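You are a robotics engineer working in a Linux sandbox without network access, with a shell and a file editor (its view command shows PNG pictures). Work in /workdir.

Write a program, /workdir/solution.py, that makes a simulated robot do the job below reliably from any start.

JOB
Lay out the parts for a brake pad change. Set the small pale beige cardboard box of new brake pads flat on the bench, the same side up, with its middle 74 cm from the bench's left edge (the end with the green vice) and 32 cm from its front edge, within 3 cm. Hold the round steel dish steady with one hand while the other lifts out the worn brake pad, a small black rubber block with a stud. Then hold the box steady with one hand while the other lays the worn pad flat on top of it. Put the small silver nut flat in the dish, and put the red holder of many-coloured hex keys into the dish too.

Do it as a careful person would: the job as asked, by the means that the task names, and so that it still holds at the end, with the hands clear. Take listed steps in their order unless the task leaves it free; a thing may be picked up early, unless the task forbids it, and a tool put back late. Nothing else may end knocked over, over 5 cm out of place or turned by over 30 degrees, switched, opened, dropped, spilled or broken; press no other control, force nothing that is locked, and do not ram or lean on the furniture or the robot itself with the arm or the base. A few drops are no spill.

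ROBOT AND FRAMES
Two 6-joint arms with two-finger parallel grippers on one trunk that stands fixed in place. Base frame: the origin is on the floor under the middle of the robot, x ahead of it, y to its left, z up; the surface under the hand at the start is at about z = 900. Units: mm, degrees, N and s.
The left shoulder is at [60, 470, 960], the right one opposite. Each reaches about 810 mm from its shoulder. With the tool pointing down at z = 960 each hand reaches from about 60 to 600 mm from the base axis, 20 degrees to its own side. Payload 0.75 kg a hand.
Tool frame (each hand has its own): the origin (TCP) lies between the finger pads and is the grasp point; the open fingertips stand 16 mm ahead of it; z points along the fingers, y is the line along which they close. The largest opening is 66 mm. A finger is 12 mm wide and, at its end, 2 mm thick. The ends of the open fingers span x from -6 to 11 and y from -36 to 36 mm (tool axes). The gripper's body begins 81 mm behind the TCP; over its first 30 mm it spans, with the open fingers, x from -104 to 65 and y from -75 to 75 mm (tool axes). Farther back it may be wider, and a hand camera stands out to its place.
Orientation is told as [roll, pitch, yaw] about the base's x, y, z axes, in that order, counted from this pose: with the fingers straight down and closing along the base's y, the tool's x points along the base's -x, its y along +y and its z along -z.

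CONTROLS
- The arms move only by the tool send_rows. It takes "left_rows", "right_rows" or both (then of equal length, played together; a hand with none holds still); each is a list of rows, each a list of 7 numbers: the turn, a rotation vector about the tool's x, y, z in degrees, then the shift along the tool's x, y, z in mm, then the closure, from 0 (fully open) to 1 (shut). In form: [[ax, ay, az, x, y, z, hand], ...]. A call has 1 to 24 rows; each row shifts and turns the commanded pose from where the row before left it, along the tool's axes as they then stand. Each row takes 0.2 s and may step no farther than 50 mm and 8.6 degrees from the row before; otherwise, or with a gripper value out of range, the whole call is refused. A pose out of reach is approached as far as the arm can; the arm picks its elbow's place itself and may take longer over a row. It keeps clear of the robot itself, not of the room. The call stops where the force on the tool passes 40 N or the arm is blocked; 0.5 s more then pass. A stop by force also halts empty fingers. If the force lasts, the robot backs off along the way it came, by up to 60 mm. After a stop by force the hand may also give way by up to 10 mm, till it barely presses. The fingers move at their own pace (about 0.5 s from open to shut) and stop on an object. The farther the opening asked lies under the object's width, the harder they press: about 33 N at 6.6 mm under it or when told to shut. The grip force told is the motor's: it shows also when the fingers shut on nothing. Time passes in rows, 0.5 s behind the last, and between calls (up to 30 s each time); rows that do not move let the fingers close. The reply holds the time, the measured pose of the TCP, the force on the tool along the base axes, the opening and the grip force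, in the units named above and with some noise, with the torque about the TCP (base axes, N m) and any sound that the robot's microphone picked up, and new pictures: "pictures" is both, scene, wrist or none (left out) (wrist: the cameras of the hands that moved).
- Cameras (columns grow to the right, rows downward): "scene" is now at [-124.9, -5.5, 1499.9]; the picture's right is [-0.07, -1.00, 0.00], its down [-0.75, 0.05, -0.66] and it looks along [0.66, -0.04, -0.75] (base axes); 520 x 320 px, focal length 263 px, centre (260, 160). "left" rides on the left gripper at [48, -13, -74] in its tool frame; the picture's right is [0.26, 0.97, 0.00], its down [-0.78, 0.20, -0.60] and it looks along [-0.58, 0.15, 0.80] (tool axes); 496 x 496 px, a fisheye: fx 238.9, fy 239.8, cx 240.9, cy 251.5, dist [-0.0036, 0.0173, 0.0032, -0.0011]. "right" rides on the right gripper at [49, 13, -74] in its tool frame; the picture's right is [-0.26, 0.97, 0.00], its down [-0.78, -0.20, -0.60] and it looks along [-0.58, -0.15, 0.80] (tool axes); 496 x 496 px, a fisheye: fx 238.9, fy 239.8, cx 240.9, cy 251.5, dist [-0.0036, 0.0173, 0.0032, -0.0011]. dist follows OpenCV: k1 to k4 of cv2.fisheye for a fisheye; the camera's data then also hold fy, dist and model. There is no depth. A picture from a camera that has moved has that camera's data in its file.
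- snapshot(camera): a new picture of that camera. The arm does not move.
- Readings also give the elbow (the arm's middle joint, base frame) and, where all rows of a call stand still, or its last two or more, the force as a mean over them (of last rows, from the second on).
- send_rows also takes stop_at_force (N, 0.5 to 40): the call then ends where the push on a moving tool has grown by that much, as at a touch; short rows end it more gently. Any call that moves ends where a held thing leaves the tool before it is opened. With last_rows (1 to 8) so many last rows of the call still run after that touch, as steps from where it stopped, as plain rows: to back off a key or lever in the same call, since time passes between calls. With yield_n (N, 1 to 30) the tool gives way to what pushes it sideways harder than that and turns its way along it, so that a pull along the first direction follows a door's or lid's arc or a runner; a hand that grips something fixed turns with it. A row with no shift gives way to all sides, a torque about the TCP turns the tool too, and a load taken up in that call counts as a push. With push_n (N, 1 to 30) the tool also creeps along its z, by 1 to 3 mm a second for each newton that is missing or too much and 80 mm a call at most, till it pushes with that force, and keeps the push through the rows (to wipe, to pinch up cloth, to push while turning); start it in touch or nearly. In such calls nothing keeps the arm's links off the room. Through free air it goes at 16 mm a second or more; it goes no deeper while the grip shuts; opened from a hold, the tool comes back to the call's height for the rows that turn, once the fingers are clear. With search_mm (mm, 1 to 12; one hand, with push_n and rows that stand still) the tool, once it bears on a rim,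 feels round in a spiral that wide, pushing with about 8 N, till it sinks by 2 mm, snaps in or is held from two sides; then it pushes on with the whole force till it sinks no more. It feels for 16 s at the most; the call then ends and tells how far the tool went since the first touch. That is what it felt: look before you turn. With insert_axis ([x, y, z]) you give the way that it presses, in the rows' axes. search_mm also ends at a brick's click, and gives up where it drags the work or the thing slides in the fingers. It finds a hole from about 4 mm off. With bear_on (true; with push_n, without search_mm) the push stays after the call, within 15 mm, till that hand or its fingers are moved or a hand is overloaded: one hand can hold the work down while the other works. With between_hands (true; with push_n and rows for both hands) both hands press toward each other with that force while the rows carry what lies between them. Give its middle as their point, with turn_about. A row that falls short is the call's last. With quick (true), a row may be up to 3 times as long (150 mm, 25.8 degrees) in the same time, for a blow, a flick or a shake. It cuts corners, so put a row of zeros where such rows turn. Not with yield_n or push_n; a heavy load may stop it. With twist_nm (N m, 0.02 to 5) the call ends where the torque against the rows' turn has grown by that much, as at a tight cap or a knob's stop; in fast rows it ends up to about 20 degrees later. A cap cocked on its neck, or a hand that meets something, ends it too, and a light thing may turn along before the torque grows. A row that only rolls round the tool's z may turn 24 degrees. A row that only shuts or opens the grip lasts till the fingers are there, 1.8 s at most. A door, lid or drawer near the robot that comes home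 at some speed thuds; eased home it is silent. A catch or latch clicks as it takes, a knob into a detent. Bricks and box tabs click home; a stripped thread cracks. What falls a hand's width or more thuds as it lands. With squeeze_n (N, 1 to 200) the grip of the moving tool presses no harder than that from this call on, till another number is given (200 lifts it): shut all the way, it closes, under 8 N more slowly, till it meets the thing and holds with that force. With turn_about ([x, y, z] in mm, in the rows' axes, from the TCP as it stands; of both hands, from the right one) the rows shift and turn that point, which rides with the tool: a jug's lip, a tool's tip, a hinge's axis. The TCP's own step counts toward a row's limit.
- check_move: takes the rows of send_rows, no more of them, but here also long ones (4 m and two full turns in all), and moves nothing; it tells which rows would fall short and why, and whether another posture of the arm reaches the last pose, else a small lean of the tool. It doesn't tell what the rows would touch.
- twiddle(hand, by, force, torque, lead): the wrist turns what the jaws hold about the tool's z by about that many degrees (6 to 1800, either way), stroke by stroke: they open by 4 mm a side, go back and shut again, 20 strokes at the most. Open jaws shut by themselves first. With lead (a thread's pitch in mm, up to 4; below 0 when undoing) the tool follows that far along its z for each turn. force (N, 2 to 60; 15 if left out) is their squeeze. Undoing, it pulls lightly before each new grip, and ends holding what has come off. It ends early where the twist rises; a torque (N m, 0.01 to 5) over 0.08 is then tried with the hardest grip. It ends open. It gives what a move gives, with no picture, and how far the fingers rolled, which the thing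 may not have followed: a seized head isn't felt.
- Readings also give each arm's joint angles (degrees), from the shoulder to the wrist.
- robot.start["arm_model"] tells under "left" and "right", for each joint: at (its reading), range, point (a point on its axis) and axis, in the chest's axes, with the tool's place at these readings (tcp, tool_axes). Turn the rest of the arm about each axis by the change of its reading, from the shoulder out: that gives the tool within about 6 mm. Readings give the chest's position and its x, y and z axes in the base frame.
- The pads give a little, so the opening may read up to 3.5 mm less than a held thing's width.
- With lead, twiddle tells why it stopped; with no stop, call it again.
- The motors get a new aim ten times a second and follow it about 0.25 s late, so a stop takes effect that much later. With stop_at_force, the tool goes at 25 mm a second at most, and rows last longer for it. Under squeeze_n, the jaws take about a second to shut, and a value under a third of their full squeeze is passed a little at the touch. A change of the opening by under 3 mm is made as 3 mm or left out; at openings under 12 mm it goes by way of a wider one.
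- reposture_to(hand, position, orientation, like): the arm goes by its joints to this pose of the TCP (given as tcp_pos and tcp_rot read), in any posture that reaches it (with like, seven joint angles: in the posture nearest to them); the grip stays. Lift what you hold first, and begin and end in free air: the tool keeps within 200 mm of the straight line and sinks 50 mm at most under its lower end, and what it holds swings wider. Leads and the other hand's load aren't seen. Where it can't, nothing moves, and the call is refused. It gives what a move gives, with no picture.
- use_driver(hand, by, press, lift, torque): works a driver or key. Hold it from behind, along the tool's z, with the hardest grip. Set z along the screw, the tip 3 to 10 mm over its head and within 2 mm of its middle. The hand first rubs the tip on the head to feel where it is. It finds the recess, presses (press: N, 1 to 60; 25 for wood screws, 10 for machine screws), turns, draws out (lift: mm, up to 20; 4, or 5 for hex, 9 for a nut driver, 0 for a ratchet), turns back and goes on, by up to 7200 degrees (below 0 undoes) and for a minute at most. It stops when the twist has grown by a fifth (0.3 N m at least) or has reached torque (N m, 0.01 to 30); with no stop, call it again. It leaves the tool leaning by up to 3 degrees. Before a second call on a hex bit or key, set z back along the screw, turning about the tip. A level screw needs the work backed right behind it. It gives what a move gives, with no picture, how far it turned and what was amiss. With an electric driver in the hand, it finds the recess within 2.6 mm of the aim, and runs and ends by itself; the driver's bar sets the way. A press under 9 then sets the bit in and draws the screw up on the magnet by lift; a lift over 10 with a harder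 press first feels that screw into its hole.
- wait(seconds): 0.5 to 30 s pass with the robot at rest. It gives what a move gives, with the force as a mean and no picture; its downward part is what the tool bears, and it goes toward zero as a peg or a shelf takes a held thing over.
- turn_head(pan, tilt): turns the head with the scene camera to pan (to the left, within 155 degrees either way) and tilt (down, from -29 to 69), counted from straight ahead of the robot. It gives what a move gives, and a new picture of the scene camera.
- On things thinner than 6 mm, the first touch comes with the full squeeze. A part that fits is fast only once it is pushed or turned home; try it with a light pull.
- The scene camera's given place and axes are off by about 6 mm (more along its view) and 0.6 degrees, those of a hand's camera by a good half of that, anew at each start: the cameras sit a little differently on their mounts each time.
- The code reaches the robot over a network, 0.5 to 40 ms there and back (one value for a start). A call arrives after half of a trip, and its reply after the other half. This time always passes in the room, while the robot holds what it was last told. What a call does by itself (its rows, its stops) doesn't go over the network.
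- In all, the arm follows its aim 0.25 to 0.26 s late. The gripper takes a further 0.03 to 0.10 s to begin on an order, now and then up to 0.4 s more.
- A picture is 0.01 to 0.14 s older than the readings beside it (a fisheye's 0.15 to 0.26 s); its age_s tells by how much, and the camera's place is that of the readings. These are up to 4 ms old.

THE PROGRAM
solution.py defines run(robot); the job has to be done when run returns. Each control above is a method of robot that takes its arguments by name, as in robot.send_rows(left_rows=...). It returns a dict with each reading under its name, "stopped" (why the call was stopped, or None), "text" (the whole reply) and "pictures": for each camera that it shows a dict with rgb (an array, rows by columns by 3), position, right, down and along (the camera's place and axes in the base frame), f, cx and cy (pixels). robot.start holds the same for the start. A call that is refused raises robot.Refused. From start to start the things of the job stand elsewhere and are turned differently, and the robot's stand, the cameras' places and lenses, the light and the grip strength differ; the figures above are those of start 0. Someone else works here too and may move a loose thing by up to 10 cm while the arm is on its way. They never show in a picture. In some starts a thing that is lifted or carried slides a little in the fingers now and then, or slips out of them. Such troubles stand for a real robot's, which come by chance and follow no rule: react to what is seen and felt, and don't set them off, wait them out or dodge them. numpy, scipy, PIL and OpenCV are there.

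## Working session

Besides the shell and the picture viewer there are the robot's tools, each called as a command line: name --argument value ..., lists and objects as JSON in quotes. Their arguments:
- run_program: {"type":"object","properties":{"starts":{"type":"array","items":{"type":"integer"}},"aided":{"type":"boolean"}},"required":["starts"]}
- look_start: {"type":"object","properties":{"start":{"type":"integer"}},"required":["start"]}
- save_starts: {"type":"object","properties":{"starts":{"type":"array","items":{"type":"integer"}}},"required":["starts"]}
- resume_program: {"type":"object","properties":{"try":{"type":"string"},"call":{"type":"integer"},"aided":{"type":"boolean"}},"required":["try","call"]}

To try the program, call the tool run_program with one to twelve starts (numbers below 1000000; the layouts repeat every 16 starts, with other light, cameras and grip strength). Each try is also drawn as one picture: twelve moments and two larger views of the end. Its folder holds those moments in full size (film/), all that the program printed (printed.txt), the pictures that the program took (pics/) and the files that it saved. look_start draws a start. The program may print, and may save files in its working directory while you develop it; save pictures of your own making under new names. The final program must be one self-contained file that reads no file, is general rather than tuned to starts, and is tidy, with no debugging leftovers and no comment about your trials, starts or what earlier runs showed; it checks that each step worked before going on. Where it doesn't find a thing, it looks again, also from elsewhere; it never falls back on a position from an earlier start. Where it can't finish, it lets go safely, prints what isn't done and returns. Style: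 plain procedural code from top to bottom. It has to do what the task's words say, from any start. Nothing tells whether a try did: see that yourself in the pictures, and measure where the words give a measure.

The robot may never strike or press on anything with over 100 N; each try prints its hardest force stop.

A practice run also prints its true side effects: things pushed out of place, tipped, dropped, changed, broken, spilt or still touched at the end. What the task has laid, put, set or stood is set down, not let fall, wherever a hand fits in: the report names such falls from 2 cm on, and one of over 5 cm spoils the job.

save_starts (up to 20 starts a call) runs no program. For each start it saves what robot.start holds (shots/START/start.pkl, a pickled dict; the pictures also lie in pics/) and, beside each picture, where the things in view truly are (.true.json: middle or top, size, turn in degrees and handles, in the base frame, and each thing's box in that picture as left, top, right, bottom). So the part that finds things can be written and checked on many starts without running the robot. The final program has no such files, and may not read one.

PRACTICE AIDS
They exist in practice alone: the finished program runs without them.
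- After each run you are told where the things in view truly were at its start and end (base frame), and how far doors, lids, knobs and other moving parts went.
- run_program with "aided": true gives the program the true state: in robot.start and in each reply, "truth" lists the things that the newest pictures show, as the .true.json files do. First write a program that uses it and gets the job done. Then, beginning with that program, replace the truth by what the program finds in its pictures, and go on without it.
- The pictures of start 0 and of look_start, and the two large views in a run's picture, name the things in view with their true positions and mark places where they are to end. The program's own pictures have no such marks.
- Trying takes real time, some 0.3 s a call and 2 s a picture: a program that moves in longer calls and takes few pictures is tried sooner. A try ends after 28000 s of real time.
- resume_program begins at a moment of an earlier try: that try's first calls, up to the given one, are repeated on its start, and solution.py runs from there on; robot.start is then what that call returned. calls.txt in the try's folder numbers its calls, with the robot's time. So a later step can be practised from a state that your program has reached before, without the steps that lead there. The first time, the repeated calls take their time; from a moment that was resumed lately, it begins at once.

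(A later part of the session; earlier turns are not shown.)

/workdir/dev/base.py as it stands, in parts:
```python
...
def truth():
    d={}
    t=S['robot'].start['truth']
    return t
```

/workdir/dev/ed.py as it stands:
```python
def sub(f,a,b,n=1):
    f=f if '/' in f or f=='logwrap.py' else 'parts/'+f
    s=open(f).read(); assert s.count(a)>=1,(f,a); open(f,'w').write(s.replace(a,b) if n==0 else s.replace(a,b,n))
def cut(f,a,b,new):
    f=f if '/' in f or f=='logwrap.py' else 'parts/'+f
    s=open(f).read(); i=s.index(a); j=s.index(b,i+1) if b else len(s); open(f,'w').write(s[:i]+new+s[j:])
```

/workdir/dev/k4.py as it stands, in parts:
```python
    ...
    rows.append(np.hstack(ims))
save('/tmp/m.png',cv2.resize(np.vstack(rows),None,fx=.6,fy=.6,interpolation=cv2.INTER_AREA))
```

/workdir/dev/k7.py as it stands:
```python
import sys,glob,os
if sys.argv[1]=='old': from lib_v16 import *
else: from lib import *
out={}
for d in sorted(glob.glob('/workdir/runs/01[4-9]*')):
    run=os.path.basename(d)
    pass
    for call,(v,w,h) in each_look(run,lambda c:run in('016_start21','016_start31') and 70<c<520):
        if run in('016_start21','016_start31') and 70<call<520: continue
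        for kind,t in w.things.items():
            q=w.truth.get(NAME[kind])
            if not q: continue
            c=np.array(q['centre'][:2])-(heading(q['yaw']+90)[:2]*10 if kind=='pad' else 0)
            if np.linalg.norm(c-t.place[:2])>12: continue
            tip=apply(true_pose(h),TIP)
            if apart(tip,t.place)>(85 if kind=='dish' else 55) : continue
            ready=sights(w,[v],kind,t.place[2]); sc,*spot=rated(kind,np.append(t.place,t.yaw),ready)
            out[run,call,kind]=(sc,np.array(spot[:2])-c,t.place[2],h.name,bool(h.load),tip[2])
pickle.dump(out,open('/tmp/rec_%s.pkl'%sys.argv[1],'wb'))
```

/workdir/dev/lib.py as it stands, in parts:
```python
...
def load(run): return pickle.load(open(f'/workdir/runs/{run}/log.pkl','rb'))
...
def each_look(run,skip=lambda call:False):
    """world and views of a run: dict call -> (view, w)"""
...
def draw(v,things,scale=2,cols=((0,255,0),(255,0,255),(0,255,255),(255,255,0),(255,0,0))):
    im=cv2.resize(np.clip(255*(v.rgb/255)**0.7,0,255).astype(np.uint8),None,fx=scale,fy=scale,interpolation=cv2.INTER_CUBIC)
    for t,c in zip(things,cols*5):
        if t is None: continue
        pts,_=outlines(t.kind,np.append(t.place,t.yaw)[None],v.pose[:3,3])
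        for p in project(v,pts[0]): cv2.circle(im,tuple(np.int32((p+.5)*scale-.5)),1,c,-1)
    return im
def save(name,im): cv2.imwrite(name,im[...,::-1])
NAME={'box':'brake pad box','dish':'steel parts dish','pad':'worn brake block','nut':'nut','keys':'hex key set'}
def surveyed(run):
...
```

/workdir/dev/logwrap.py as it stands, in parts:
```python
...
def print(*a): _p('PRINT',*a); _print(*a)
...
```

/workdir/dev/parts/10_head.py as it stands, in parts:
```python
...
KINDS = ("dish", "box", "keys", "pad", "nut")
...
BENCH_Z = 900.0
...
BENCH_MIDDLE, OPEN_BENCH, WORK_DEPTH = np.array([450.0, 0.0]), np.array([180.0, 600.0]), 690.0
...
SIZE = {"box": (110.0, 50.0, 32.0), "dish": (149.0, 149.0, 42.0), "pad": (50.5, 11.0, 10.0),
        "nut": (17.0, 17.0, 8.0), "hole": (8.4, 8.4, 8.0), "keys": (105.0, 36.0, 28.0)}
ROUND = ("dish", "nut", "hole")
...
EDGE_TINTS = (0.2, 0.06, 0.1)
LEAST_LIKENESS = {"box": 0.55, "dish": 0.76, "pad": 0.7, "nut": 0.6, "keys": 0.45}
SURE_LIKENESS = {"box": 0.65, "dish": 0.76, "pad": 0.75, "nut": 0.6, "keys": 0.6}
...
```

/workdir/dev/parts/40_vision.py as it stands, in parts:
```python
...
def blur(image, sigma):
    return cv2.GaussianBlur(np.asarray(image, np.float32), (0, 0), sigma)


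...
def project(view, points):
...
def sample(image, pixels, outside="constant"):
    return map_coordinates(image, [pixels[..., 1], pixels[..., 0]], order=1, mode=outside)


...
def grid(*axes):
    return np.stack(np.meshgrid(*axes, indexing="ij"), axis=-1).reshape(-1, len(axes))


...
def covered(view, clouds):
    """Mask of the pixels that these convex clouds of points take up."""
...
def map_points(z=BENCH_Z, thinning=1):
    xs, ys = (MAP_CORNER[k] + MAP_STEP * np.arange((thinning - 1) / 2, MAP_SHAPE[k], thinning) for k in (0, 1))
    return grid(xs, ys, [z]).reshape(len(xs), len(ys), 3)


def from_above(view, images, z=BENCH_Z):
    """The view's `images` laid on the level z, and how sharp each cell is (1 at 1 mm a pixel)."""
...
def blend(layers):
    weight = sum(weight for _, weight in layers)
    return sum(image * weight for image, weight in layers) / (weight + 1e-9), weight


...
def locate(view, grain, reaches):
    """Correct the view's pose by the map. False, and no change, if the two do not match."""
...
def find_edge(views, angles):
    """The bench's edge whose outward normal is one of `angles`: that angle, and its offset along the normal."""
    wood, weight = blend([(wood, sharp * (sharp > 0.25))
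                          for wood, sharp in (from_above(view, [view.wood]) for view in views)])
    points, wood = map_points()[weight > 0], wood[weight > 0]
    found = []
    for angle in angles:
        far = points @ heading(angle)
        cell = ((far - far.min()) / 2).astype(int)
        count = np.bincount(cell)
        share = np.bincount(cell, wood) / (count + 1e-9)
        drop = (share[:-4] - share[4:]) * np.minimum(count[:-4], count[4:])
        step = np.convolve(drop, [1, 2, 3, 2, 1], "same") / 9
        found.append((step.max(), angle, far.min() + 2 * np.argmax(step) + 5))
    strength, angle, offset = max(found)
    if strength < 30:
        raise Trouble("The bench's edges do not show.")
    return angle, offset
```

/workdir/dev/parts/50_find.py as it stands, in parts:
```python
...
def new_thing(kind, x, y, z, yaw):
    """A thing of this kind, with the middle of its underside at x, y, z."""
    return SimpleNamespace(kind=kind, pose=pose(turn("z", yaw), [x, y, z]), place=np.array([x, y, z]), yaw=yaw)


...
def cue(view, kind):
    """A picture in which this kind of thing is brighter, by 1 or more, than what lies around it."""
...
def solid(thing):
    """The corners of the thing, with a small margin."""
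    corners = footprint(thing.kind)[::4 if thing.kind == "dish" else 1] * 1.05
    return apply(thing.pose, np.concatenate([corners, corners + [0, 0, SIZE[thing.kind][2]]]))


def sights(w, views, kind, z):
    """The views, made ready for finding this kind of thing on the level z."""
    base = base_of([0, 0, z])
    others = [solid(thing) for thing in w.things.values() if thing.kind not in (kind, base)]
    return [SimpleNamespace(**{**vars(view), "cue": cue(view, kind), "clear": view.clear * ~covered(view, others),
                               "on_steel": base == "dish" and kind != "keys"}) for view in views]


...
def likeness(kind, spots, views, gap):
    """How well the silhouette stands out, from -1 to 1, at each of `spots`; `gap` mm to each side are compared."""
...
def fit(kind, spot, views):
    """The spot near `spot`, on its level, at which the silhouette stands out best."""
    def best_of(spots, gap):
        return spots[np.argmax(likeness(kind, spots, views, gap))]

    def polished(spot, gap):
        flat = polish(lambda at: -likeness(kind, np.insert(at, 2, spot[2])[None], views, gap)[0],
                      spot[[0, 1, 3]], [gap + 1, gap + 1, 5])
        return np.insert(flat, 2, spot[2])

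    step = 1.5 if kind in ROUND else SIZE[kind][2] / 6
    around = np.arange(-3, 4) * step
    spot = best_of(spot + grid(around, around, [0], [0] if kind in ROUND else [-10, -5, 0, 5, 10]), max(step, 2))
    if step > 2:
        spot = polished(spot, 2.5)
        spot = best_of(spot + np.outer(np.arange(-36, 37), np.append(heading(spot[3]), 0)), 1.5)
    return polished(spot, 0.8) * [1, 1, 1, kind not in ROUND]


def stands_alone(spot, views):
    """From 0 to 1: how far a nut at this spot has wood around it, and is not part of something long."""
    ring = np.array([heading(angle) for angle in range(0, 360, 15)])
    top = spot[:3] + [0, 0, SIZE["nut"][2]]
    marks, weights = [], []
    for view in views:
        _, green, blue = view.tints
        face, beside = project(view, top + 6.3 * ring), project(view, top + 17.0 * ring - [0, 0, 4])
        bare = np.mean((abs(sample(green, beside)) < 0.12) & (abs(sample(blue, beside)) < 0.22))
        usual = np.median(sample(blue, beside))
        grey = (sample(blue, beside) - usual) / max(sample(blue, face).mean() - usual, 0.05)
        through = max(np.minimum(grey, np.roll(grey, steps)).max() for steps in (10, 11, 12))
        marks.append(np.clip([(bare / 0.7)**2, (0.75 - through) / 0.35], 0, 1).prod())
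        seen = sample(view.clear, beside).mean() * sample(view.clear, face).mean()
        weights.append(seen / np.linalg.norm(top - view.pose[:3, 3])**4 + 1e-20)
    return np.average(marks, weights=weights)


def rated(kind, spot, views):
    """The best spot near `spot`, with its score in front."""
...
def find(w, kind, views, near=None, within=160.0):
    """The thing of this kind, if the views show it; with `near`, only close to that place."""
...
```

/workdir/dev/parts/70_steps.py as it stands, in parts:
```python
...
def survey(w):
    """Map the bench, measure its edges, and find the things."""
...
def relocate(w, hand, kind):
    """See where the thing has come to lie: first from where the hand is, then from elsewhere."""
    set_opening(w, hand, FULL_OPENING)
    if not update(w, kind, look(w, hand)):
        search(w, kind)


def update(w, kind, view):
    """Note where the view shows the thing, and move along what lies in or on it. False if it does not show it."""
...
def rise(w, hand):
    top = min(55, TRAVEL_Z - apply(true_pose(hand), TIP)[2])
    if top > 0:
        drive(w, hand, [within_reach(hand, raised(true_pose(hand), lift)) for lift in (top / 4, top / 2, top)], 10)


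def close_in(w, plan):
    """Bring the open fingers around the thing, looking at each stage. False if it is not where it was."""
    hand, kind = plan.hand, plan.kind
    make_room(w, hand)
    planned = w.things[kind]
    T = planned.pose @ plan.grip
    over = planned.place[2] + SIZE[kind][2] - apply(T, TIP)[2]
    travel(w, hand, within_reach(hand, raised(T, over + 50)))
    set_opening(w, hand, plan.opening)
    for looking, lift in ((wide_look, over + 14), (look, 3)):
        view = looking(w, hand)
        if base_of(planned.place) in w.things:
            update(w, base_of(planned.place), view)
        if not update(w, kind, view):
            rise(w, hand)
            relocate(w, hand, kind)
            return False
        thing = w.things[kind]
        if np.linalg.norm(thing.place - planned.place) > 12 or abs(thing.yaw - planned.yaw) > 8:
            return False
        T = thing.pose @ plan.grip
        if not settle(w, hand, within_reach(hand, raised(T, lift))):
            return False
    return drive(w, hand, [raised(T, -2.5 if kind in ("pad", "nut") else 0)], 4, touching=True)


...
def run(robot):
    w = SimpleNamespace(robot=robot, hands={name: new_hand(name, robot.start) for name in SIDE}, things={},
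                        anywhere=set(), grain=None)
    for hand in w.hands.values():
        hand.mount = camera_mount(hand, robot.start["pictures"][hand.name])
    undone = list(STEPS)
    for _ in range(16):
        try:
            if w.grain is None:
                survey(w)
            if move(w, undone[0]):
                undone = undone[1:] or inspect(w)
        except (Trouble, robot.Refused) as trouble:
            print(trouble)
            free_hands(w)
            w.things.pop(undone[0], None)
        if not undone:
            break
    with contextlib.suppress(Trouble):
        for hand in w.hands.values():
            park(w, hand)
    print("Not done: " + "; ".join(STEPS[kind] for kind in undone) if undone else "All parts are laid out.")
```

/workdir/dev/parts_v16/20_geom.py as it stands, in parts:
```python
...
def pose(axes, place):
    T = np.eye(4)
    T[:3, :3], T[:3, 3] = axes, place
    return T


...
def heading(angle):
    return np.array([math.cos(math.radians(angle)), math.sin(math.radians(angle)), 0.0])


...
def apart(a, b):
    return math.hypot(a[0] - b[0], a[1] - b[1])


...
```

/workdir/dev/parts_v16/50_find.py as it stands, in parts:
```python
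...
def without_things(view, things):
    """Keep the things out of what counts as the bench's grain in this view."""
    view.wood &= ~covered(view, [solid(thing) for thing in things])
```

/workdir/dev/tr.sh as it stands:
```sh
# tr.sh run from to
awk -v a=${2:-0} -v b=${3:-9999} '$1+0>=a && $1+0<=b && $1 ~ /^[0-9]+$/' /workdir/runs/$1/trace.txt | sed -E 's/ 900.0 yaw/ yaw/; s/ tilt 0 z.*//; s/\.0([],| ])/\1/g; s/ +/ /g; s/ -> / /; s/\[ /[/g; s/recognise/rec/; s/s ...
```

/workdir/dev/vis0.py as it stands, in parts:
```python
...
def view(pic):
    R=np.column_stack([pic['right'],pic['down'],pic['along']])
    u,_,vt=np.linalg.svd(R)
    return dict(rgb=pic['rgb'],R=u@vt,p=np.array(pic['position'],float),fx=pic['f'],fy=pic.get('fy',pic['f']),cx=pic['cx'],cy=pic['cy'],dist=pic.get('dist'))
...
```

```bash
cd /workdir/dev; cat > k8.py <<'E'
import pickle,numpy as np,collections
A,B=[pickle.load(open(f'/tmp/rec_{n}.pkl','rb')) for n in ('old','new')]
G=collections.defaultdict(list)
for k in B:
    if k in A: G[k[2],int(B[k][2]),B[k][4]].append(k)
for g,ks in sorted(G.items()):
    a,b=[np.array([D[k][0] for k in ks]) for D in (A,B)]; ea,eb=[np.array([np.linalg.norm(D[k][1]) for k in ks]) for D in (A,B)]
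    print(g,len(ks),'old',np.percentile(a,[0,5,25,50]).round(2),'new',np.percentile(b,[0,5,25,50]).round(2),'err old',np.percentile(ea,[50,95,100]).round(1),'new',np.percentile(eb,[50,95,100]).round(1))
    print('     worst',' '.join('%s:%d %.2f>%.2f'%(k[0][1:3]+'_'+k[0][9:],k[1],A[k][0],B[k][0]) for k in sorted(ks,key=lambda k:B[k][0])[:5]))
E
python3 k8.py
```

```text
('box', 900, False) 129 old [0.21 0.63 0.85 0.94] new [0.68 0.83 0.91 0.96] err old [ 3.1  6.3 14.8] new [2.9 5.6 7.9]
     worst 15_3:107 0.80>0.68 16_29:30 0.66>0.75 15_6:103 0.78>0.75 15_4:100 0.84>0.77 16_21:600 0.83>0.79
('box', 900, True) 19 old [0.65 0.68 0.73 0.82] new [0.56 0.7  0.88 0.9 ] err old [ 4.4  8.5 13. ] new [ 4.1 15.1 37.5]
     worst 15_8:122 0.79>0.56 16_7:95 0.65>0.72 15_7:118 0.82>0.85 16_10:106 0.87>0.87 16_21:590 0.87>0.88
('dish', 900, False) 166 old [0.23 0.39 0.88 0.93] new [0.23 0.39 0.88 0.93] err old [2.7 5.8 8. ] new [2.7 5.8 8.7]
     worst 15_3:134 0.23>0.23 16_29:148 0.30>0.30 15_11:128 0.28>0.31 16_3:138 0.33>0.33 15_4:127 0.35>0.35
('dish', 900, True) 38 old [0.15 0.18 0.21 0.6 ] new [0.16 0.19 0.21 0.66] err old [2.7 4.6 9.3] new [2.6 4.6 9.2]
     worst 15_3:125 0.15>0.16 16_4:122 0.20>0.19 16_7:120 0.18>0.19 15_10:181 0.19>0.20 15_4:117 0.21>0.20
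('keys', 900, False) 48 old [0.57 0.69 0.81 0.86] new [0.54 0.7  0.82 0.86] err old [3.2 8.  9.7] new [3.  7.5 9.8]
     worst 14_1:162 0.61>0.54 15_4:133 0.57>0.55 16_4:140 0.67>0.66 14_1:181 0.78>0.77 16_21:646 0.78>0.78
('keys', 914, False) 19 old [0.65 0.77 0.82 0.88] new [0.8  0.81 0.87 0.88] err old [ 2.6  8.4 13.4] new [2.4 6.3 7. ]
     worst 16_4:163 0.78>0.80 15_4:190 0.82>0.81 15_9:160 0.81>0.82 15_6:155 0.86>0.87 14_2:163 0.88>0.87
('nut', 900, False) 59 old [0.24 0.34 0.83 0.91] new [0.26 0.65 0.85 0.91] err old [2.7 4.8 5. ] new [2.6 4.5 4.9]
     worst 16_30:59 0.26>0.26 15_10:171 0.84>0.53 16_10:145 0.34>0.56 16_10:154 0.41>0.66 16_10:129 0.41>0.68
('nut', 914, False) 39 old [0.74 0.94 0.97 0.98] new [0.69 0.91 0.96 0.98] err old [2.4 4.3 4.7] new [2.2 4.1 4.4]
     worst 16_29:188 0.74>0.69 16_30:152 0.87>0.81 16_4:134 0.98>0.92 15_6:129 0.97>0.94 16_3:138 0.97>0.95
('nut', 914, True) 19 old [0. 0. 0. 0.] new [0. 0. 0. 0.] err old [6.5 9.1 9.1] new [6.5 9.1 9.2]
     worst 14_1:189 0.00>0.00 14_2:149 0.00>0.00 15_10:216 0.00>0.00 15_11:147 0.00>0.00 15_3:171 0.00>0.00
('pad', 914, False) 45 old [0.48 0.76 0.89 0.94] new [0.49 0.77 0.89 0.94] err old [ 3.4  9.2 14.2] new [ 3.4  9.2 14.2]
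     worst 15_10:74 0.48>0.49 15_3:65 0.75>0.75 15_6:64 0.76>0.76 16_7:64 0.78>0.78 16_16:67 0.76>0.78
('pad', 932, False) 21 old [0.66 0.89 0.95 0.97] new [0.66 0.89 0.95 0.97] err old [ 3.4  7.8 13.6] new [ 3.4  7.8 13.6]
     worst 15_7:130 0.66>0.66 15_3:193 0.89>0.89 15_8:133 0.93>0.93 16_30:100 0.94>0.94 15_4:100 0.95>0.95
```

```bash
cd /workdir/dev; cat > k5.py <<'E'
from lib import *
import sys
cols=[]
for a in sys.argv[1:]:
    kind,run,c=a.split(':'); run='0'+run.replace('_','_start')
    v,w,h=dict(each_look(run,lambda k:k!=int(c)))[int(c)]; t=w.things.get(kind)
    r=sights(w,[v],kind,t.place[2]); sc,*s=rated(kind,np.append(t.place,t.yaw),r); s=np.array(s)
    print(a,round(sc,2),s,*((likeness('nut',s[None],r,1.5),stands_alone(s,r)) if kind=='nut' else ()))
    im=draw(v,[t,new_thing(kind,*s)],1); cv2.putText(im,a,(2,490),0,.5,(0,255,255))
    q=np.dstack([np.uint8(np.clip((cue(v,kind)+.5)/4.5*255,0,255)*(0.5+0.5*r[0].clear))]*3)
    cols.append(np.vstack([im,q]))
save('/tmp/m.png',np.hstack(cols))
E
python3 k5.py box:15_8:122 nut:15_10:171 nut:16_10:145 keys:15_4:133
```

```text
box:15_8:122 0.83 [555.08 -33.9  900.   128.18]
nut:15_10:171 0.53 [454.9  144.62 900.     0.  ] [0.81] 0.6481083061886703
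nut:16_10:145 0.56 [456.2  145.96 900.     0.  ] [0.77] 0.7300877101896052
keys:15_4:133 0.56 [ 510.92 -172.95  900.    116.48]
```

View /tmp/m.png

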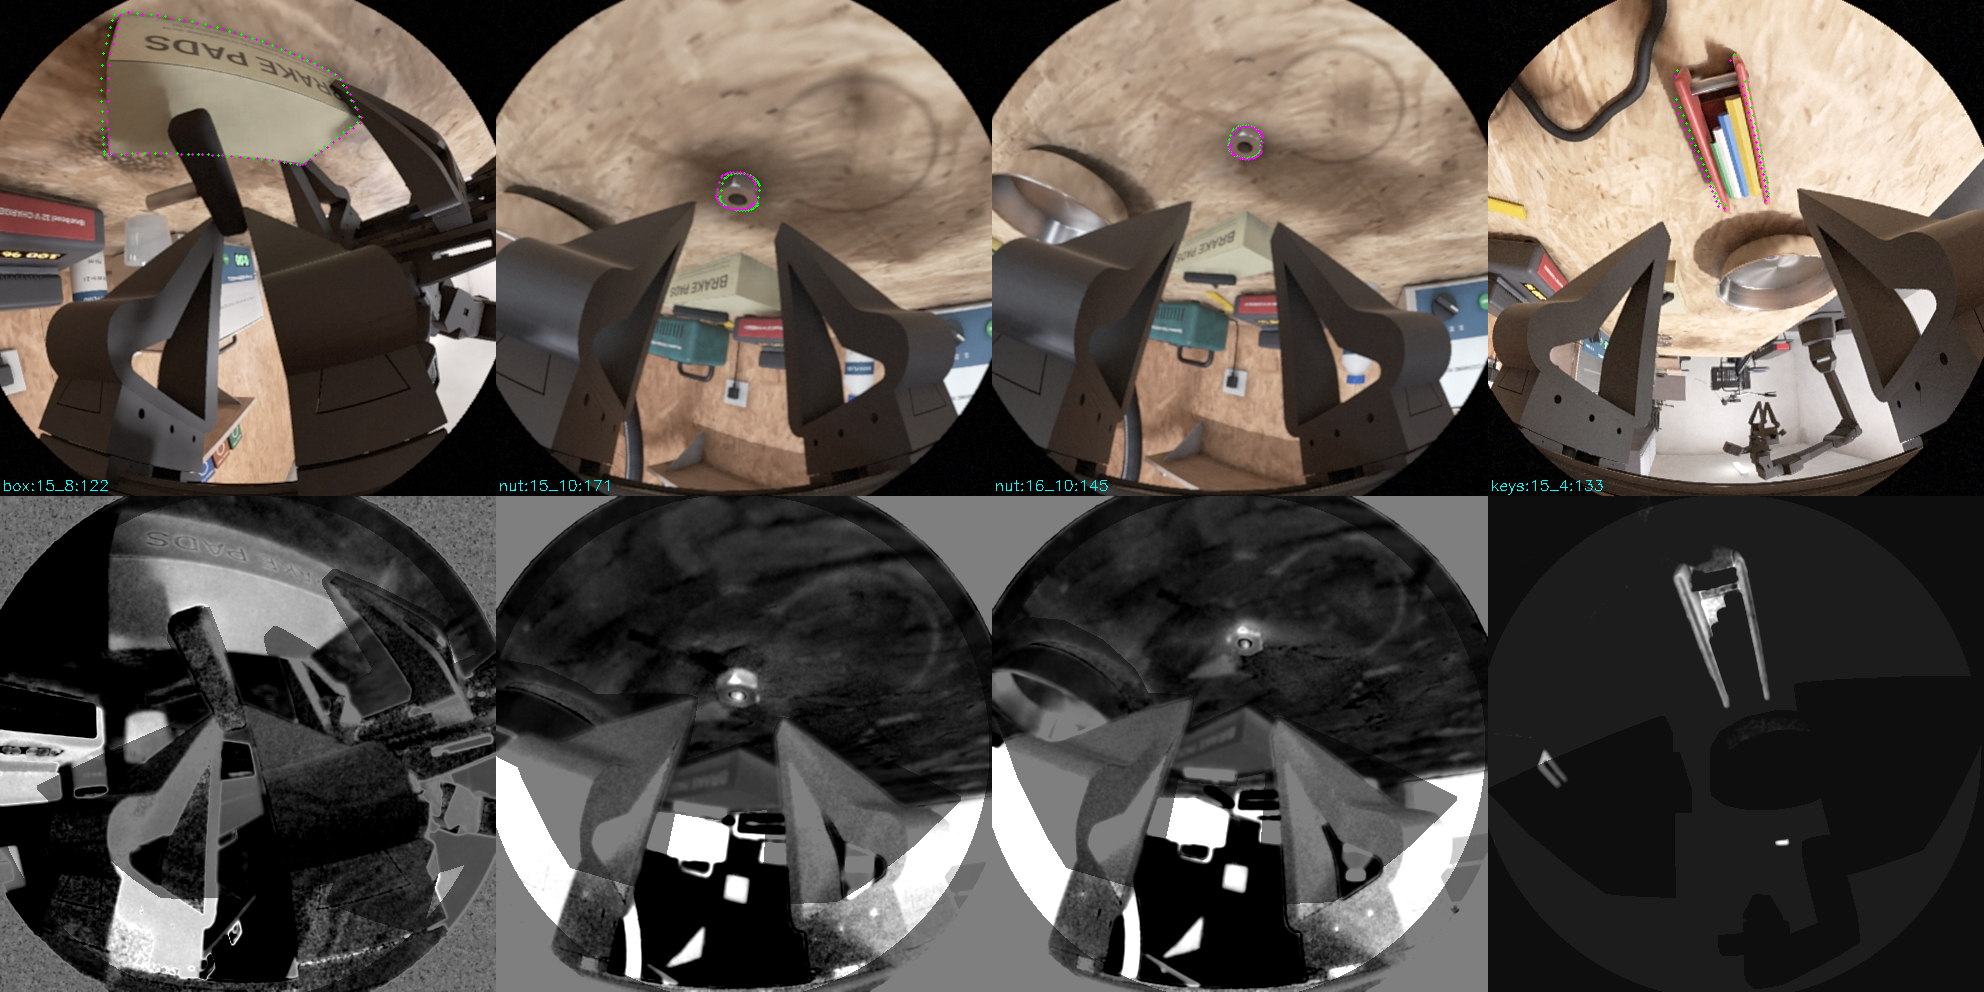

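```bash
cd /workdir/dev; cat > /tmp/e.py <<'E'
import sys; sys.path.insert(0,'/workdir/dev')
from ed import *
sub('50_find.py','max(sample(blue, face).mean() - usual, 0.05)','max(sample(blue, face).mean() - usual, 0.15)')
cut('50_find.py','    step = 1.5 if kind in ROUND','def stands_alone','''    step = 1.5 if kind in ROUND else SIZE[kind][2] / 6
    around = np.arange(-3, 4) * step
    tries = [best_of(spot + grid(around, around, [0], [0] if kind in ROUND else [-10, -5, 0, 5, 10]), max(step, 2))]
    if step > 2:
        slides = np.outer(np.arange(-36, 37), np.append(heading(spot[3]), 0))
        tries = [best_of(polished(each, 2.5) + slides, 1.5) for each in (tries[0], spot)]
    return best_of(np.array([polished(each, 0.8) for each in tries]), 1.5) * [1, 1, 1, kind not in ROUND]


''')
sub('50_find.py','''        slides = np.outer(np.arange(-36, 37), np.append(heading(spot[3]), 0))
        tries = [best_of(polished(each, 2.5) + slides, 1.5) for each in (tries[0], spot)]
''','''        tries = [slid(polished(each, 2.5)) for each in (tries[0], spot)]
''')
sub('50_find.py','''    step = 1.5 if kind in ROUND''','''    def slid(spot):
        return best_of(spot + np.outer(np.arange(-36, 37), np.append(heading(spot[3]), 0)), 1.5)

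    step = 1.5 if kind in ROUND''')
sub('40_vision.py','''    points, wood = map_points()[weight > 0], wood[weight > 0]
''','''    seen = (weight > 0) & (map_points()[..., 0] < BENCH_MIDDLE[0] + OPEN_BENCH[0])
    points, wood = map_points()[seen], wood[seen]
''')
sub('70_steps.py','''    for looking, lift in ((wide_look''','''    confirmed = kind in w.confirmed
    w.confirmed.discard(kind)
    for looking, lift in ((wide_look''')
sub('70_steps.py','''        if not update(w, kind, view):
            rise(w, hand)
            relocate(w, hand, kind)
''','''        if not update(w, kind, view) and not confirmed:
            rise(w, hand)
            relocate(w, hand, kind)
            if apart(w.things[kind].place, planned.place) < 8:
                w.confirmed.add(kind)
''')
sub('70_steps.py','''looking at each stage. False if it is not where it was."""
''','''looking at each stage. False if it is not where it was.

    A thing that did not show from close by, but has just been confirmed from higher up, is taken on trust.
    """
''')
sub('70_steps.py','anywhere=set(), grain=None','anywhere=set(), confirmed=set(), grain=None')
E
python3 /tmp/e.py; cat > j3.py <<'E'
from lib import *
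import sys
def profile(views,angle):
    wood, weight = blend([(wood, sharp * (sharp > 0.25)) for wood, sharp in (from_above(view, [view.wood]) for view in views)])
    seen = (weight > 0) & (map_points()[..., 0] < BENCH_MIDDLE[0] + OPEN_BENCH[0])
    points, wood = map_points()[seen], wood[seen]
    far = points @ heading(angle); cell = ((far - far.min()) / 2).astype(int); count = np.bincount(cell); share = np.bincount(cell, wood) / (count + 1e-9)
    drop = (share[:-4] - share[4:]) * np.minimum(count[:-4], count[4:]); step = np.convolve(drop, [1, 2, 3, 2, 1], "same") / 9
    k=np.argmax(step); s=step.copy(); s[max(0,k-10):k+10]=0
    return '%.0f/%.0f'%(step[k],s.max())
for d in sorted(glob.glob('/workdir/runs/'+sys.argv[1]))[int(sys.argv[2])::2]:
    run=os.path.basename(d)
    views,w=surveyed(run); out=[]
    a,f=find_edge(views,180+np.arange(-8,8.1,.25)); b,l=find_edge(views,[a-90]); out.append('edges %.1f %.0f %.0f %s %s'%(a,f,l,profile(views,a),profile(views,b)))
    for k in KINDS:
        t=find(w,k,views); 
        if t: w.things[k]=t
        best=w.found[0] if w.found else [0,0,0]
        false=[f for f in w.found if apart(f[1:3],best[1:3])>15][:1]
        q=w.truth.get(NAME[k]); e=apart(best[1:3],np.array(q['centre'][:2])-[10*(k=='pad'),0]) if q else -1
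        out.append('%s %.2f(%.0f)/%s'%(k,best[0],e,'%.2f'%false[0][0]+('@%.0f,%.0f'%false[0][1:3] if k=='nut' else '') if false else '-'))
    print(run[1:3]+'_'+run[9:],*out,flush=True)
E
export OMP_NUM_THREADS=1 OPENBLAS_NUM_THREADS=1; time (python3 j3.py '01[456]*' 0 > /tmp/a & python3 j3.py '01[456]*' 1 > /tmp/b; wait); sort /tmp/a /tmp/b
```

```text
14_1 edges 179.8 -248 796 952/157 158/43 dish 0.91(4)/0.42 box 0.70(4)/0.38 keys 0.81(4)/0.30 pad 0.99(4)/- nut 0.91(5)/0.59@592,-431
14_2 edges 179.8 -252 796 971/147 152/48 dish 0.92(0)/0.42 box 0.72(2)/0.40 keys 0.72(1)/0.25 pad 0.96(0)/- nut 0.90(1)/0.50@610,-443
15_10 edges 180.2 -249 795 981/148 160/48 dish 0.93(3)/0.45 box 0.76(2)/0.41 keys 0.76(1)/0.32 pad 0.96(3)/- nut 0.92(3)/0.60@610,-439
15_11 edges 180.2 -251 791 938/162 188/76 dish 0.95(1)/0.36 box 0.84(2)/0.44 keys 0.78(1)/0.33 pad 0.97(1)/- nut 0.92(3)/0.59@577,-386
15_3 edges 180.2 -253 799 630/131 190/67 dish 0.89(3)/0.38 box 0.69(4)/0.35 keys 0.78(4)/0.30 pad 0.98(4)/- nut 0.93(1)/0.52@604,-464
15_4 edges 180.2 -251 789 952/162 168/49 dish 0.94(2)/0.44 box 0.75(4)/0.43 keys 0.83(2)/0.29 pad 0.97(3)/- nut 0.88(4)/0.67@578,-390
15_6 edges 180.2 -249 799 983/138 155/48 dish 0.91(3)/0.37 box 0.70(3)/0.38 keys 0.77(2)/0.20 pad 0.99(3)/- nut 0.89(4)/0.61@600,-429
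15_7 edges 179.8 -252 794 842/150 135/47 dish 0.92(2)/0.40 box 0.76(5)/0.43 keys 0.80(3)/0.34 pad 0.99(3)/- nut 0.97(3)/0.66@578,-391
15_8 edges 180.2 -247 699 912/158 251/36 dish 0.86(2)/0.58 box 0.86(4)/0.42 keys 0.86(2)/0.53 pad 0.99(2)/- nut 0.94(4)/0.59@573,294
15_9 edges 180.2 -251 793 759/166 141/52 dish 0.92(1)/0.42 box 0.73(2)/0.37 keys 0.74(1)/0.22 pad 0.98(2)/- nut 0.92(3)/0.59@577,-391
16_10 edges 180.2 -249 795 984/154 162/47 dish 0.95(2)/0.45 box 0.77(2)/0.40 keys 0.77(1)/0.32 pad 0.96(2)/- nut 0.91(3)/0.65@577,-389
16_16 edges 180.2 -253 793 912/152 168/46 dish 0.94(2)/0.36 box 0.70(3)/0.42 keys 0.85(2)/0.34 pad 0.98(2)/- nut 0.90(2)/0.67@586,-357
16_21 edges 179.8 -250 802 887/137 159/48 dish 0.93(1)/0.48 box 0.76(1)/0.48 keys 0.85(4)/0.32 pad 0.96(1)/- nut 0.93(1)/0.63@577,-394
16_28 edges 179.8 -250 790 938/148 153/49 dish 0.94(3)/0.47 box 0.75(4)/0.35 keys 0.75(4)/0.32 pad 0.98(3)/- nut 0.91(4)/0.61@571,-389
16_29 edges 179.8 -250 786 794/156 156/63 dish 0.95(4)/0.43 box 0.79(6)/0.33 keys 0.78(5)/0.32 pad 0.97(5)/- nut 0.98(5)/0.71@607,-437
16_3 edges 180.2 -253 799 628/128 189/67 dish 0.89(4)/0.38 box 0.71(4)/0.34 keys 0.77(4)/0.32 pad 0.99(4)/- nut 0.93(1)/0.52@604,-464
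16_30 edges 180.2 -255 841 853/140 121/60 dish 0.92(2)/0.46 box 0.90(2)/0.48 keys 0.66(2)/0.27 pad 0.98(2)/- nut 0.96(2)/0.65@581,-341
16_31 edges 179.8 -252 792 993/170 168/62 dish 0.92(5)/0.44 box 0.81(3)/0.27 keys 0.76(6)/0.36 pad 0.99(5)/- nut 0.84(2)/0.50@593,-421
16_4 edges 180.2 -251 789 947/163 166/44 dish 0.95(3)/0.44 box 0.74(4)/0.43 keys 0.83(3)/0.29 pad 0.97(3)/- nut 0.88(4)/0.68@577,-390
16_7 edges 179.8 -252 794 809/159 137/45 dish 0.93(2)/0.64 box 0.76(4)/0.37 keys 0.80(3)/0.33 pad 0.99(3)/- nut 0.97(3)/0.62@613,-440
real	8m0.920s
user	15m13.547s
sys	0m20.539s
```

```bash
cd /workdir/dev; sed -i 's/LEAST_LIKENESS = {"box": 0.55, "dish": 0.76, "pad": 0.7, "nut": 0.6,/LEAST_LIKENESS = {"box": 0.55, "dish": 0.76, "pad": 0.7, "nut": 0.75,/' parts/10_head.py; cat > k9.py <<'E'
import sys
if sys.argv[1]=='old': from lib_v16 import *
else: from lib import *
import collections
for d in sorted(glob.glob('/workdir/runs/01[56]*')):
    run=os.path.basename(d) if sys.argv[1]!='old' else d.split('/')[-1]
    if run in ('016_start31','016_start3','016_start4','016_start10','016_start7'): continue
    L=load(run); views,w0=surveyed(run)
    S=pickle.load(open(f'/workdir/runs/{run}/survey.pkl','rb'))
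    s=''
    for call,(v,w,h) in each_look(run,lambda c:run=='016_start21' and 40<c<520):
        if sys.argv[1]=='old': without_things(v,w.things.values())
        P=v.pose.copy(); ok=locate(v,w.grain,(9,)); s+='.' if not ok else str(min(9,int(np.linalg.norm(v.pose[:3,3]-P[:3,3]))))
    print(run,s,flush=True)
E
export OMP_NUM_THREADS=1 OPENBLAS_NUM_THREADS=1; (python3 k7.py new & (python3 k9.py old > /tmp/a; python3 k9.py new > /tmp/b); wait); python3 k8.py; paste -d'\n' /tmp/a /tmp/b
```

```text
('box', 900, False) 129 old [0.21 0.63 0.85 0.94] new [0.7  0.83 0.91 0.96] err old [ 3.1  6.3 14.8] new [2.9 5.6 7.9]
     worst 15_3:107 0.80>0.70 16_29:30 0.66>0.75 15_6:103 0.78>0.75 15_4:100 0.84>0.77 16_21:600 0.83>0.79
('box', 900, True) 19 old [0.65 0.68 0.73 0.82] new [0.63 0.71 0.88 0.9 ] err old [ 4.4  8.5 13. ] new [ 4.1 14.8 34.7]
     worst 15_8:122 0.79>0.63 16_7:95 0.65>0.72 15_7:118 0.82>0.85 16_10:106 0.87>0.87 16_16:100 0.69>0.88
('dish', 900, False) 166 old [0.23 0.39 0.88 0.93] new [0.23 0.39 0.88 0.93] err old [2.7 5.8 8. ] new [2.7 5.8 8.7]
     worst 15_3:134 0.23>0.23 16_29:148 0.30>0.30 15_11:128 0.28>0.31 16_3:138 0.33>0.33 15_4:127 0.35>0.35
('dish', 900, True) 38 old [0.15 0.18 0.21 0.6 ] new [0.16 0.19 0.21 0.66] err old [2.7 4.6 9.3] new [2.6 4.6 9.2]
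     worst 15_3:125 0.15>0.16 16_4:122 0.20>0.19 16_7:120 0.18>0.19 15_10:181 0.19>0.20 15_4:117 0.21>0.20
('keys', 900, False) 48 old [0.57 0.69 0.81 0.86] new [0.54 0.7  0.82 0.86] err old [3.2 8.  9.7] new [3.  7.5 9.8]
     worst 14_1:162 0.61>0.54 15_4:133 0.57>0.55 16_4:140 0.67>0.66 14_1:181 0.78>0.77 16_21:646 0.78>0.78
('keys', 914, False) 19 old [0.65 0.77 0.82 0.88] new [0.8  0.81 0.87 0.88] err old [ 2.6  8.4 13.4] new [2.3 4.5 6.2]
     worst 16_4:163 0.78>0.80 15_4:190 0.82>0.81 15_9:160 0.81>0.86 15_6:155 0.86>0.87 14_2:163 0.88>0.87
('nut', 900, False) 59 old [0.24 0.34 0.83 0.91] new [0.26 0.8  0.85 0.91] err old [2.7 4.8 5. ] new [2.6 4.5 4.9]
     worst 16_30:59 0.26>0.26 16_10:145 0.34>0.77 16_10:162 0.46>0.80 16_10:137 0.58>0.80 16_10:154 0.41>0.80
('nut', 914, False) 39 old [0.74 0.94 0.97 0.98] new [0.69 0.91 0.96 0.98] err old [2.4 4.3 4.7] new [2.2 4.1 4.4]
     worst 16_29:188 0.74>0.69 16_30:152 0.87>0.81 16_4:134 0.98>0.92 15_6:129 0.97>0.94 16_3:138 0.97>0.95
('nut', 914, True) 19 old [0. 0. 0. 0.] new [0. 0. 0. 0.] err old [6.5 9.1 9.1] new [6.5 9.1 9.2]
     worst 14_1:189 0.00>0.00 14_2:149 0.00>0.00 15_10:216 0.00>0.00 15_11:147 0.00>0.00 15_3:171 0.00>0.00
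('pad', 914, False) 45 old [0.48 0.76 0.89 0.94] new [0.49 0.77 0.89 0.94] err old [ 3.4  9.2 14.2] new [ 3.4  9.2 14.2]
     worst 15_10:74 0.48>0.49 15_3:65 0.75>0.75 15_6:64 0.76>0.76 16_7:64 0.78>0.78 16_16:67 0.76>0.78
('pad', 932, False) 21 old [0.66 0.89 0.95 0.97] new [0.66 0.89 0.95 0.97] err old [ 3.4  7.8 13.6] new [ 3.4  7.8 13.6]
     worst 15_7:130 0.66>0.66 15_3:193 0.89>0.89 15_8:133 0.93>0.93 16_30:100 0.94>0.94 15_4:100 0.95>0.95
015_start10 0001.001000000100..01.00.0000000
015_start10 0001.0013000001002.00.0010000000
015_start11 00.001..0000000000000
015_start11 00.101..0000000000000
015_start3 00.001..00.3000.0000000000.000
015_start3 00.001..0053000.0000000001.000
015_start4 00.1001.00000000000001000
015_start4 00.1000.01100000000001000
015_start6 00.00.0.000000.000000
015_start6 00.00.1.000000.000000
015_start7 00.00..0...00..00...00010
015_start7 00.00..0...01..00...00010
015_start8 00.12..001.00.000.00.000
015_start8 00.05..001.11.000.001000
015_start9 00.0010.010000.200000
015_start9 00.0000.000000.200000
016_start16 00.000.00.0000000000000
016_start16 00.000.00.0000000000000
016_start21 0000000.0000.0100000000000000
016_start21 0000000.0000.02.0000000000000
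016_start28 100000.0000.1000010000100
016_start28 100000.0000.1010010000100
016_start29 90.0001001.0.010000000000000
016_start29 90.100000..1.000000000000000
016_start30 00.0000.00.00.0000010
016_start30 00.0000.00.0000000010
```

```bash
cd /workdir/dev; sed -i 's/lambda k:k!=int(c)/lambda k:not int(c)-60<k<=int(c)/' k5.py; python3 k5.py box:15_8:122 box:16_7:95 box:16_29:30; W=170 sh tr.sh 016_start29 20 50
```

```text
box:15_8:122 0.63 [536.75 -11.19 900.   129.09]
box:16_7:95 0.72 [556.3   52.71 900.    99.21]
box:16_29:30 0.75 [433.46 213.   900.    89.4 ]
 27 map_bench 2 7 (43s)
 27 find_edge [179.8 -247.7] 
 27 find_edge [89.8 790.3] 
 27 find dish [94. 44. 43.] dish 417.4 -23.3 yaw -0 | true [420, -20] yaw -90.0
 27 find box [77. 34. 32.] box 430.6 211.7 yaw 89.5 | true [432, 218] yaw -90.0
 27 find keys [78. 35. 16.] keys 506.2 -132.8 yaw -0.3 | true [510, -130] yaw 0.0
 27 find pad [98. 98. 98.] pad 417.1 -23.8 914 yaw 89.7 | true [430, -20] yaw -90.0
 27 find nut [97. 52. 47.] nut 391.7 75 yaw 0 | true [394, 80] yaw -114.0
 27 survey goal [552.9 47.9 900. ] (94s)
 27 close_in box left cost 4.2 [430.6 211.7 913.9] az -90 tilt 40 tw -90 offset 0 open 66
 30 look left off [9.9 -11.3 12.3] [2.2 0.6 -2.2] tip [439.9 197.1 993.6] 
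 30 rec 0.66 box 433.2 211.7 yaw 89.3 | true [432, 218] yaw -90.0
 32 settle 2 calls miss [-0.2 -0.7 -2.2] stretch 423 
 34 look left off [6. -4. 9.7] [-0.7 -3.9 -2.3] tip [429.8 217.3 941.8] 
 34 rec 0.57 no box 433.2 211.7 yaw 89.3 | true [432, 218] yaw -90.0
 34 find box [72. 72. 59.] box 430.1 210.1 yaw 90 | true [432, 218] yaw -90.0
 35 settle 1 calls miss [0.9 -1.2 -1.8] stretch 410 
 36 drive touch miss [-0.5 -0.9 -0.3] F [4.5, -1.5, 4.5] 
 37 open left 0: 48.6 force 19.5 
 37 set_down box
 37 carry [552.9 47.9 913.9] az -80 tilt 40 tw -80
 37 low_legs [(18, 18)] 
 38 settle 1 calls miss [-2. 1.1 -2.5] stretch 415 
 39 carry width 48.6 tip [553.7 48. 932.8] 
 41 look left NL off [6. -4. 9.7] [-0.7 -3.9 -2.3] tip [553.7 47.9 932.8] 
 42 settle 1 calls miss [0.4 -0.1 1.5] stretch 566 
 43 settle 1 calls miss [-0.5 -0.6 0.4] stretch 566 
 44 drive touch miss [0.8 -0.6 4.3] F [10.6, -6.6, 9.4] 
 45 open left 66: 65.6 force 0 
 46 relocate box
 48 look left off [-0.8 -0.6 6.4] [1.3 -3.8 -1.7] tip [546.5 51.6 963.2] 
 48 rec 0.75 box 546.9 53.5 yaw 98.4 | true [552, 60] yaw -81.0
 48 lies_right ('box', True) 
 48 lies_right ('box', True) 
 48 close_in dish left cost 15.2 [417.4 45.7 931. ] az -90 tilt 22 tw -0 offset open 34.0
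 50 open left 34: 33.5 force 0.1 
```

View /tmp/m.png

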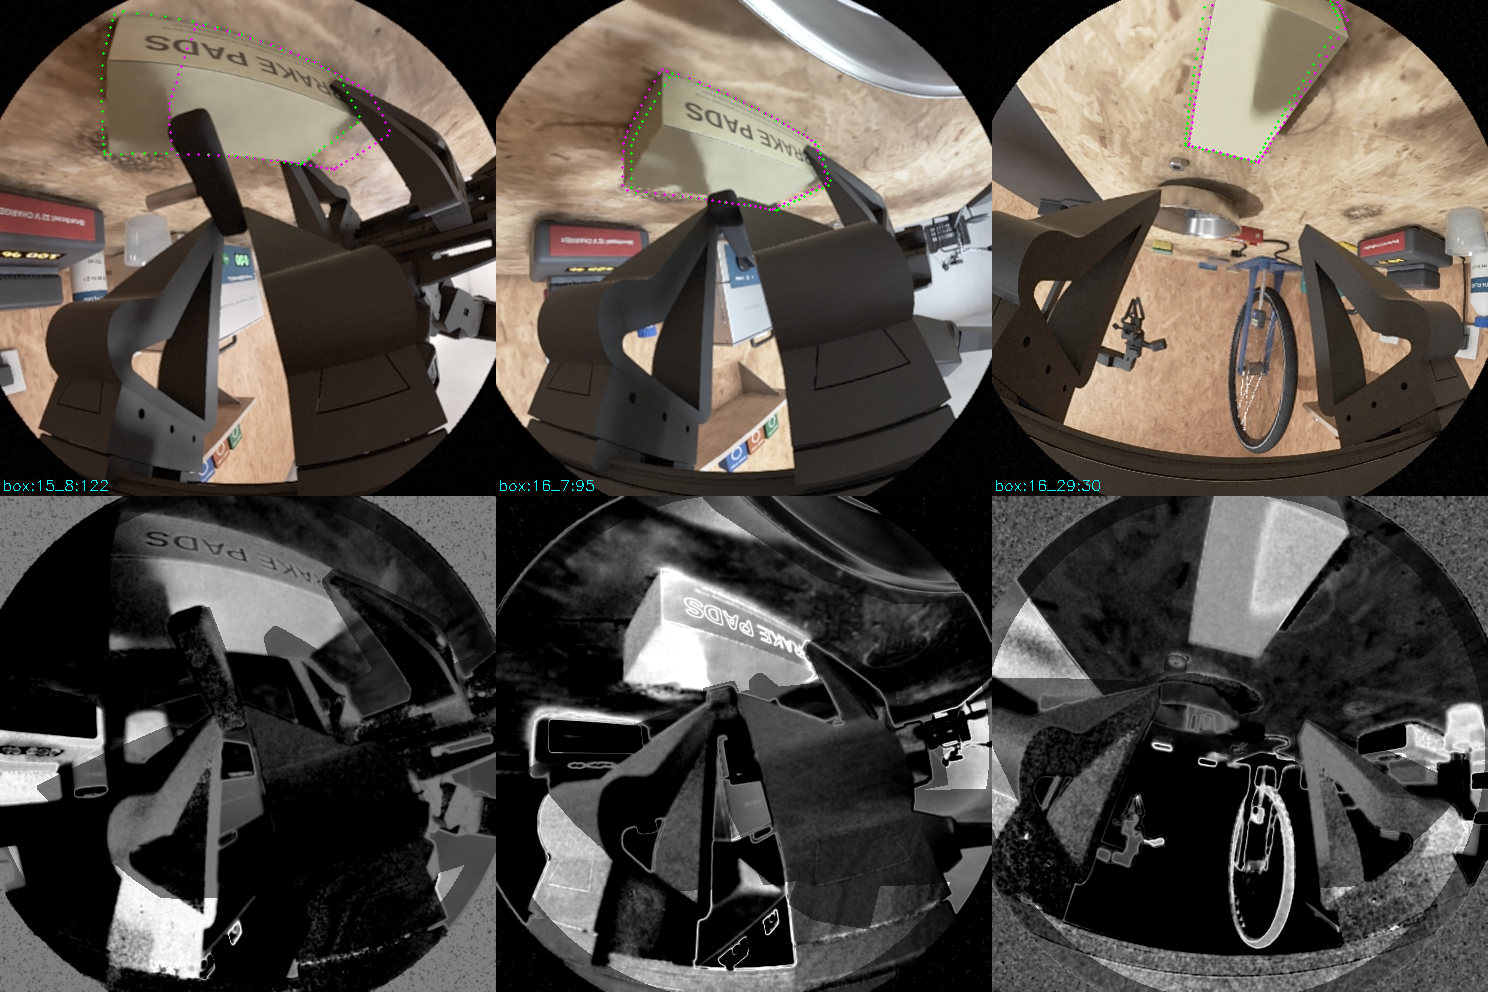

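```bash
cd /workdir/dev; cat > l1.py <<'E'
from lib import *
import sys
def samples(view,solids):
    red, green, blue = cv2.split(np.log(blur(view.rgb, 0.8) + 6).astype(float))
    bare = ~covered(view, solids)
    steps = np.linspace(-2, 2, 121) * (view.pose[2, 3] - BENCH_Z)
    points = grid(steps + view.pose[0, 3], steps + view.pose[1, 3], [BENCH_Z])
    pixels = project(view, points[(abs(points[:, :2] - BENCH_MIDDLE) < OPEN_BENCH).all(axis=1)])
    pixels = pixels[sample(view.clear * bare, pixels) > 0.99]
    return np.column_stack([sample(image, pixels) for image in (red, green - red, blue - red)])
tiles=[]
for run,name,calls in (('015_start8','right',(71,95,122)),('016_start21','left',(31,34,41)),('016_start7','right',(64,95,103)),('016_start4','left',(31,34,41))):
    views,w=surveyed(run); S=np.concatenate([samples(v,()) for v in (views[:4] if name=='left' else views[4:])])
    V=dict(each_look(run,lambda c:min(abs(c-k) for k in calls)>1)); row=[]
    for c,(v,w,h) in list(V.items())[:3]:
        C=samples(v,[solid(t) for t in w.things.values()]); im=np.full((400,400,3),255,np.uint8)
        for D,cols in ((S,((170,220,170),(170,170,250))),(C,((0,110,0),(0,0,160)))):
            for k in (1,2):
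                x=np.int32((D[:,0]-3.2)/2.5*400).clip(0,399); y=np.int32((0.2-D[:,k])/1.1*400).clip(0,399); im[y,x]=cols[k-1]
        cv2.putText(im,'%s %d n%d'%(run[2:],c,len(C)),(2,12),0,.45,(0,0,0)); row.append(im)
    while len(row)<3: row.append(0*row[0])
    tiles.append(np.vstack(row))
save('/tmp/m.png',np.hstack(tiles))
E
python3 l1.py
```

```text
(no output)
```

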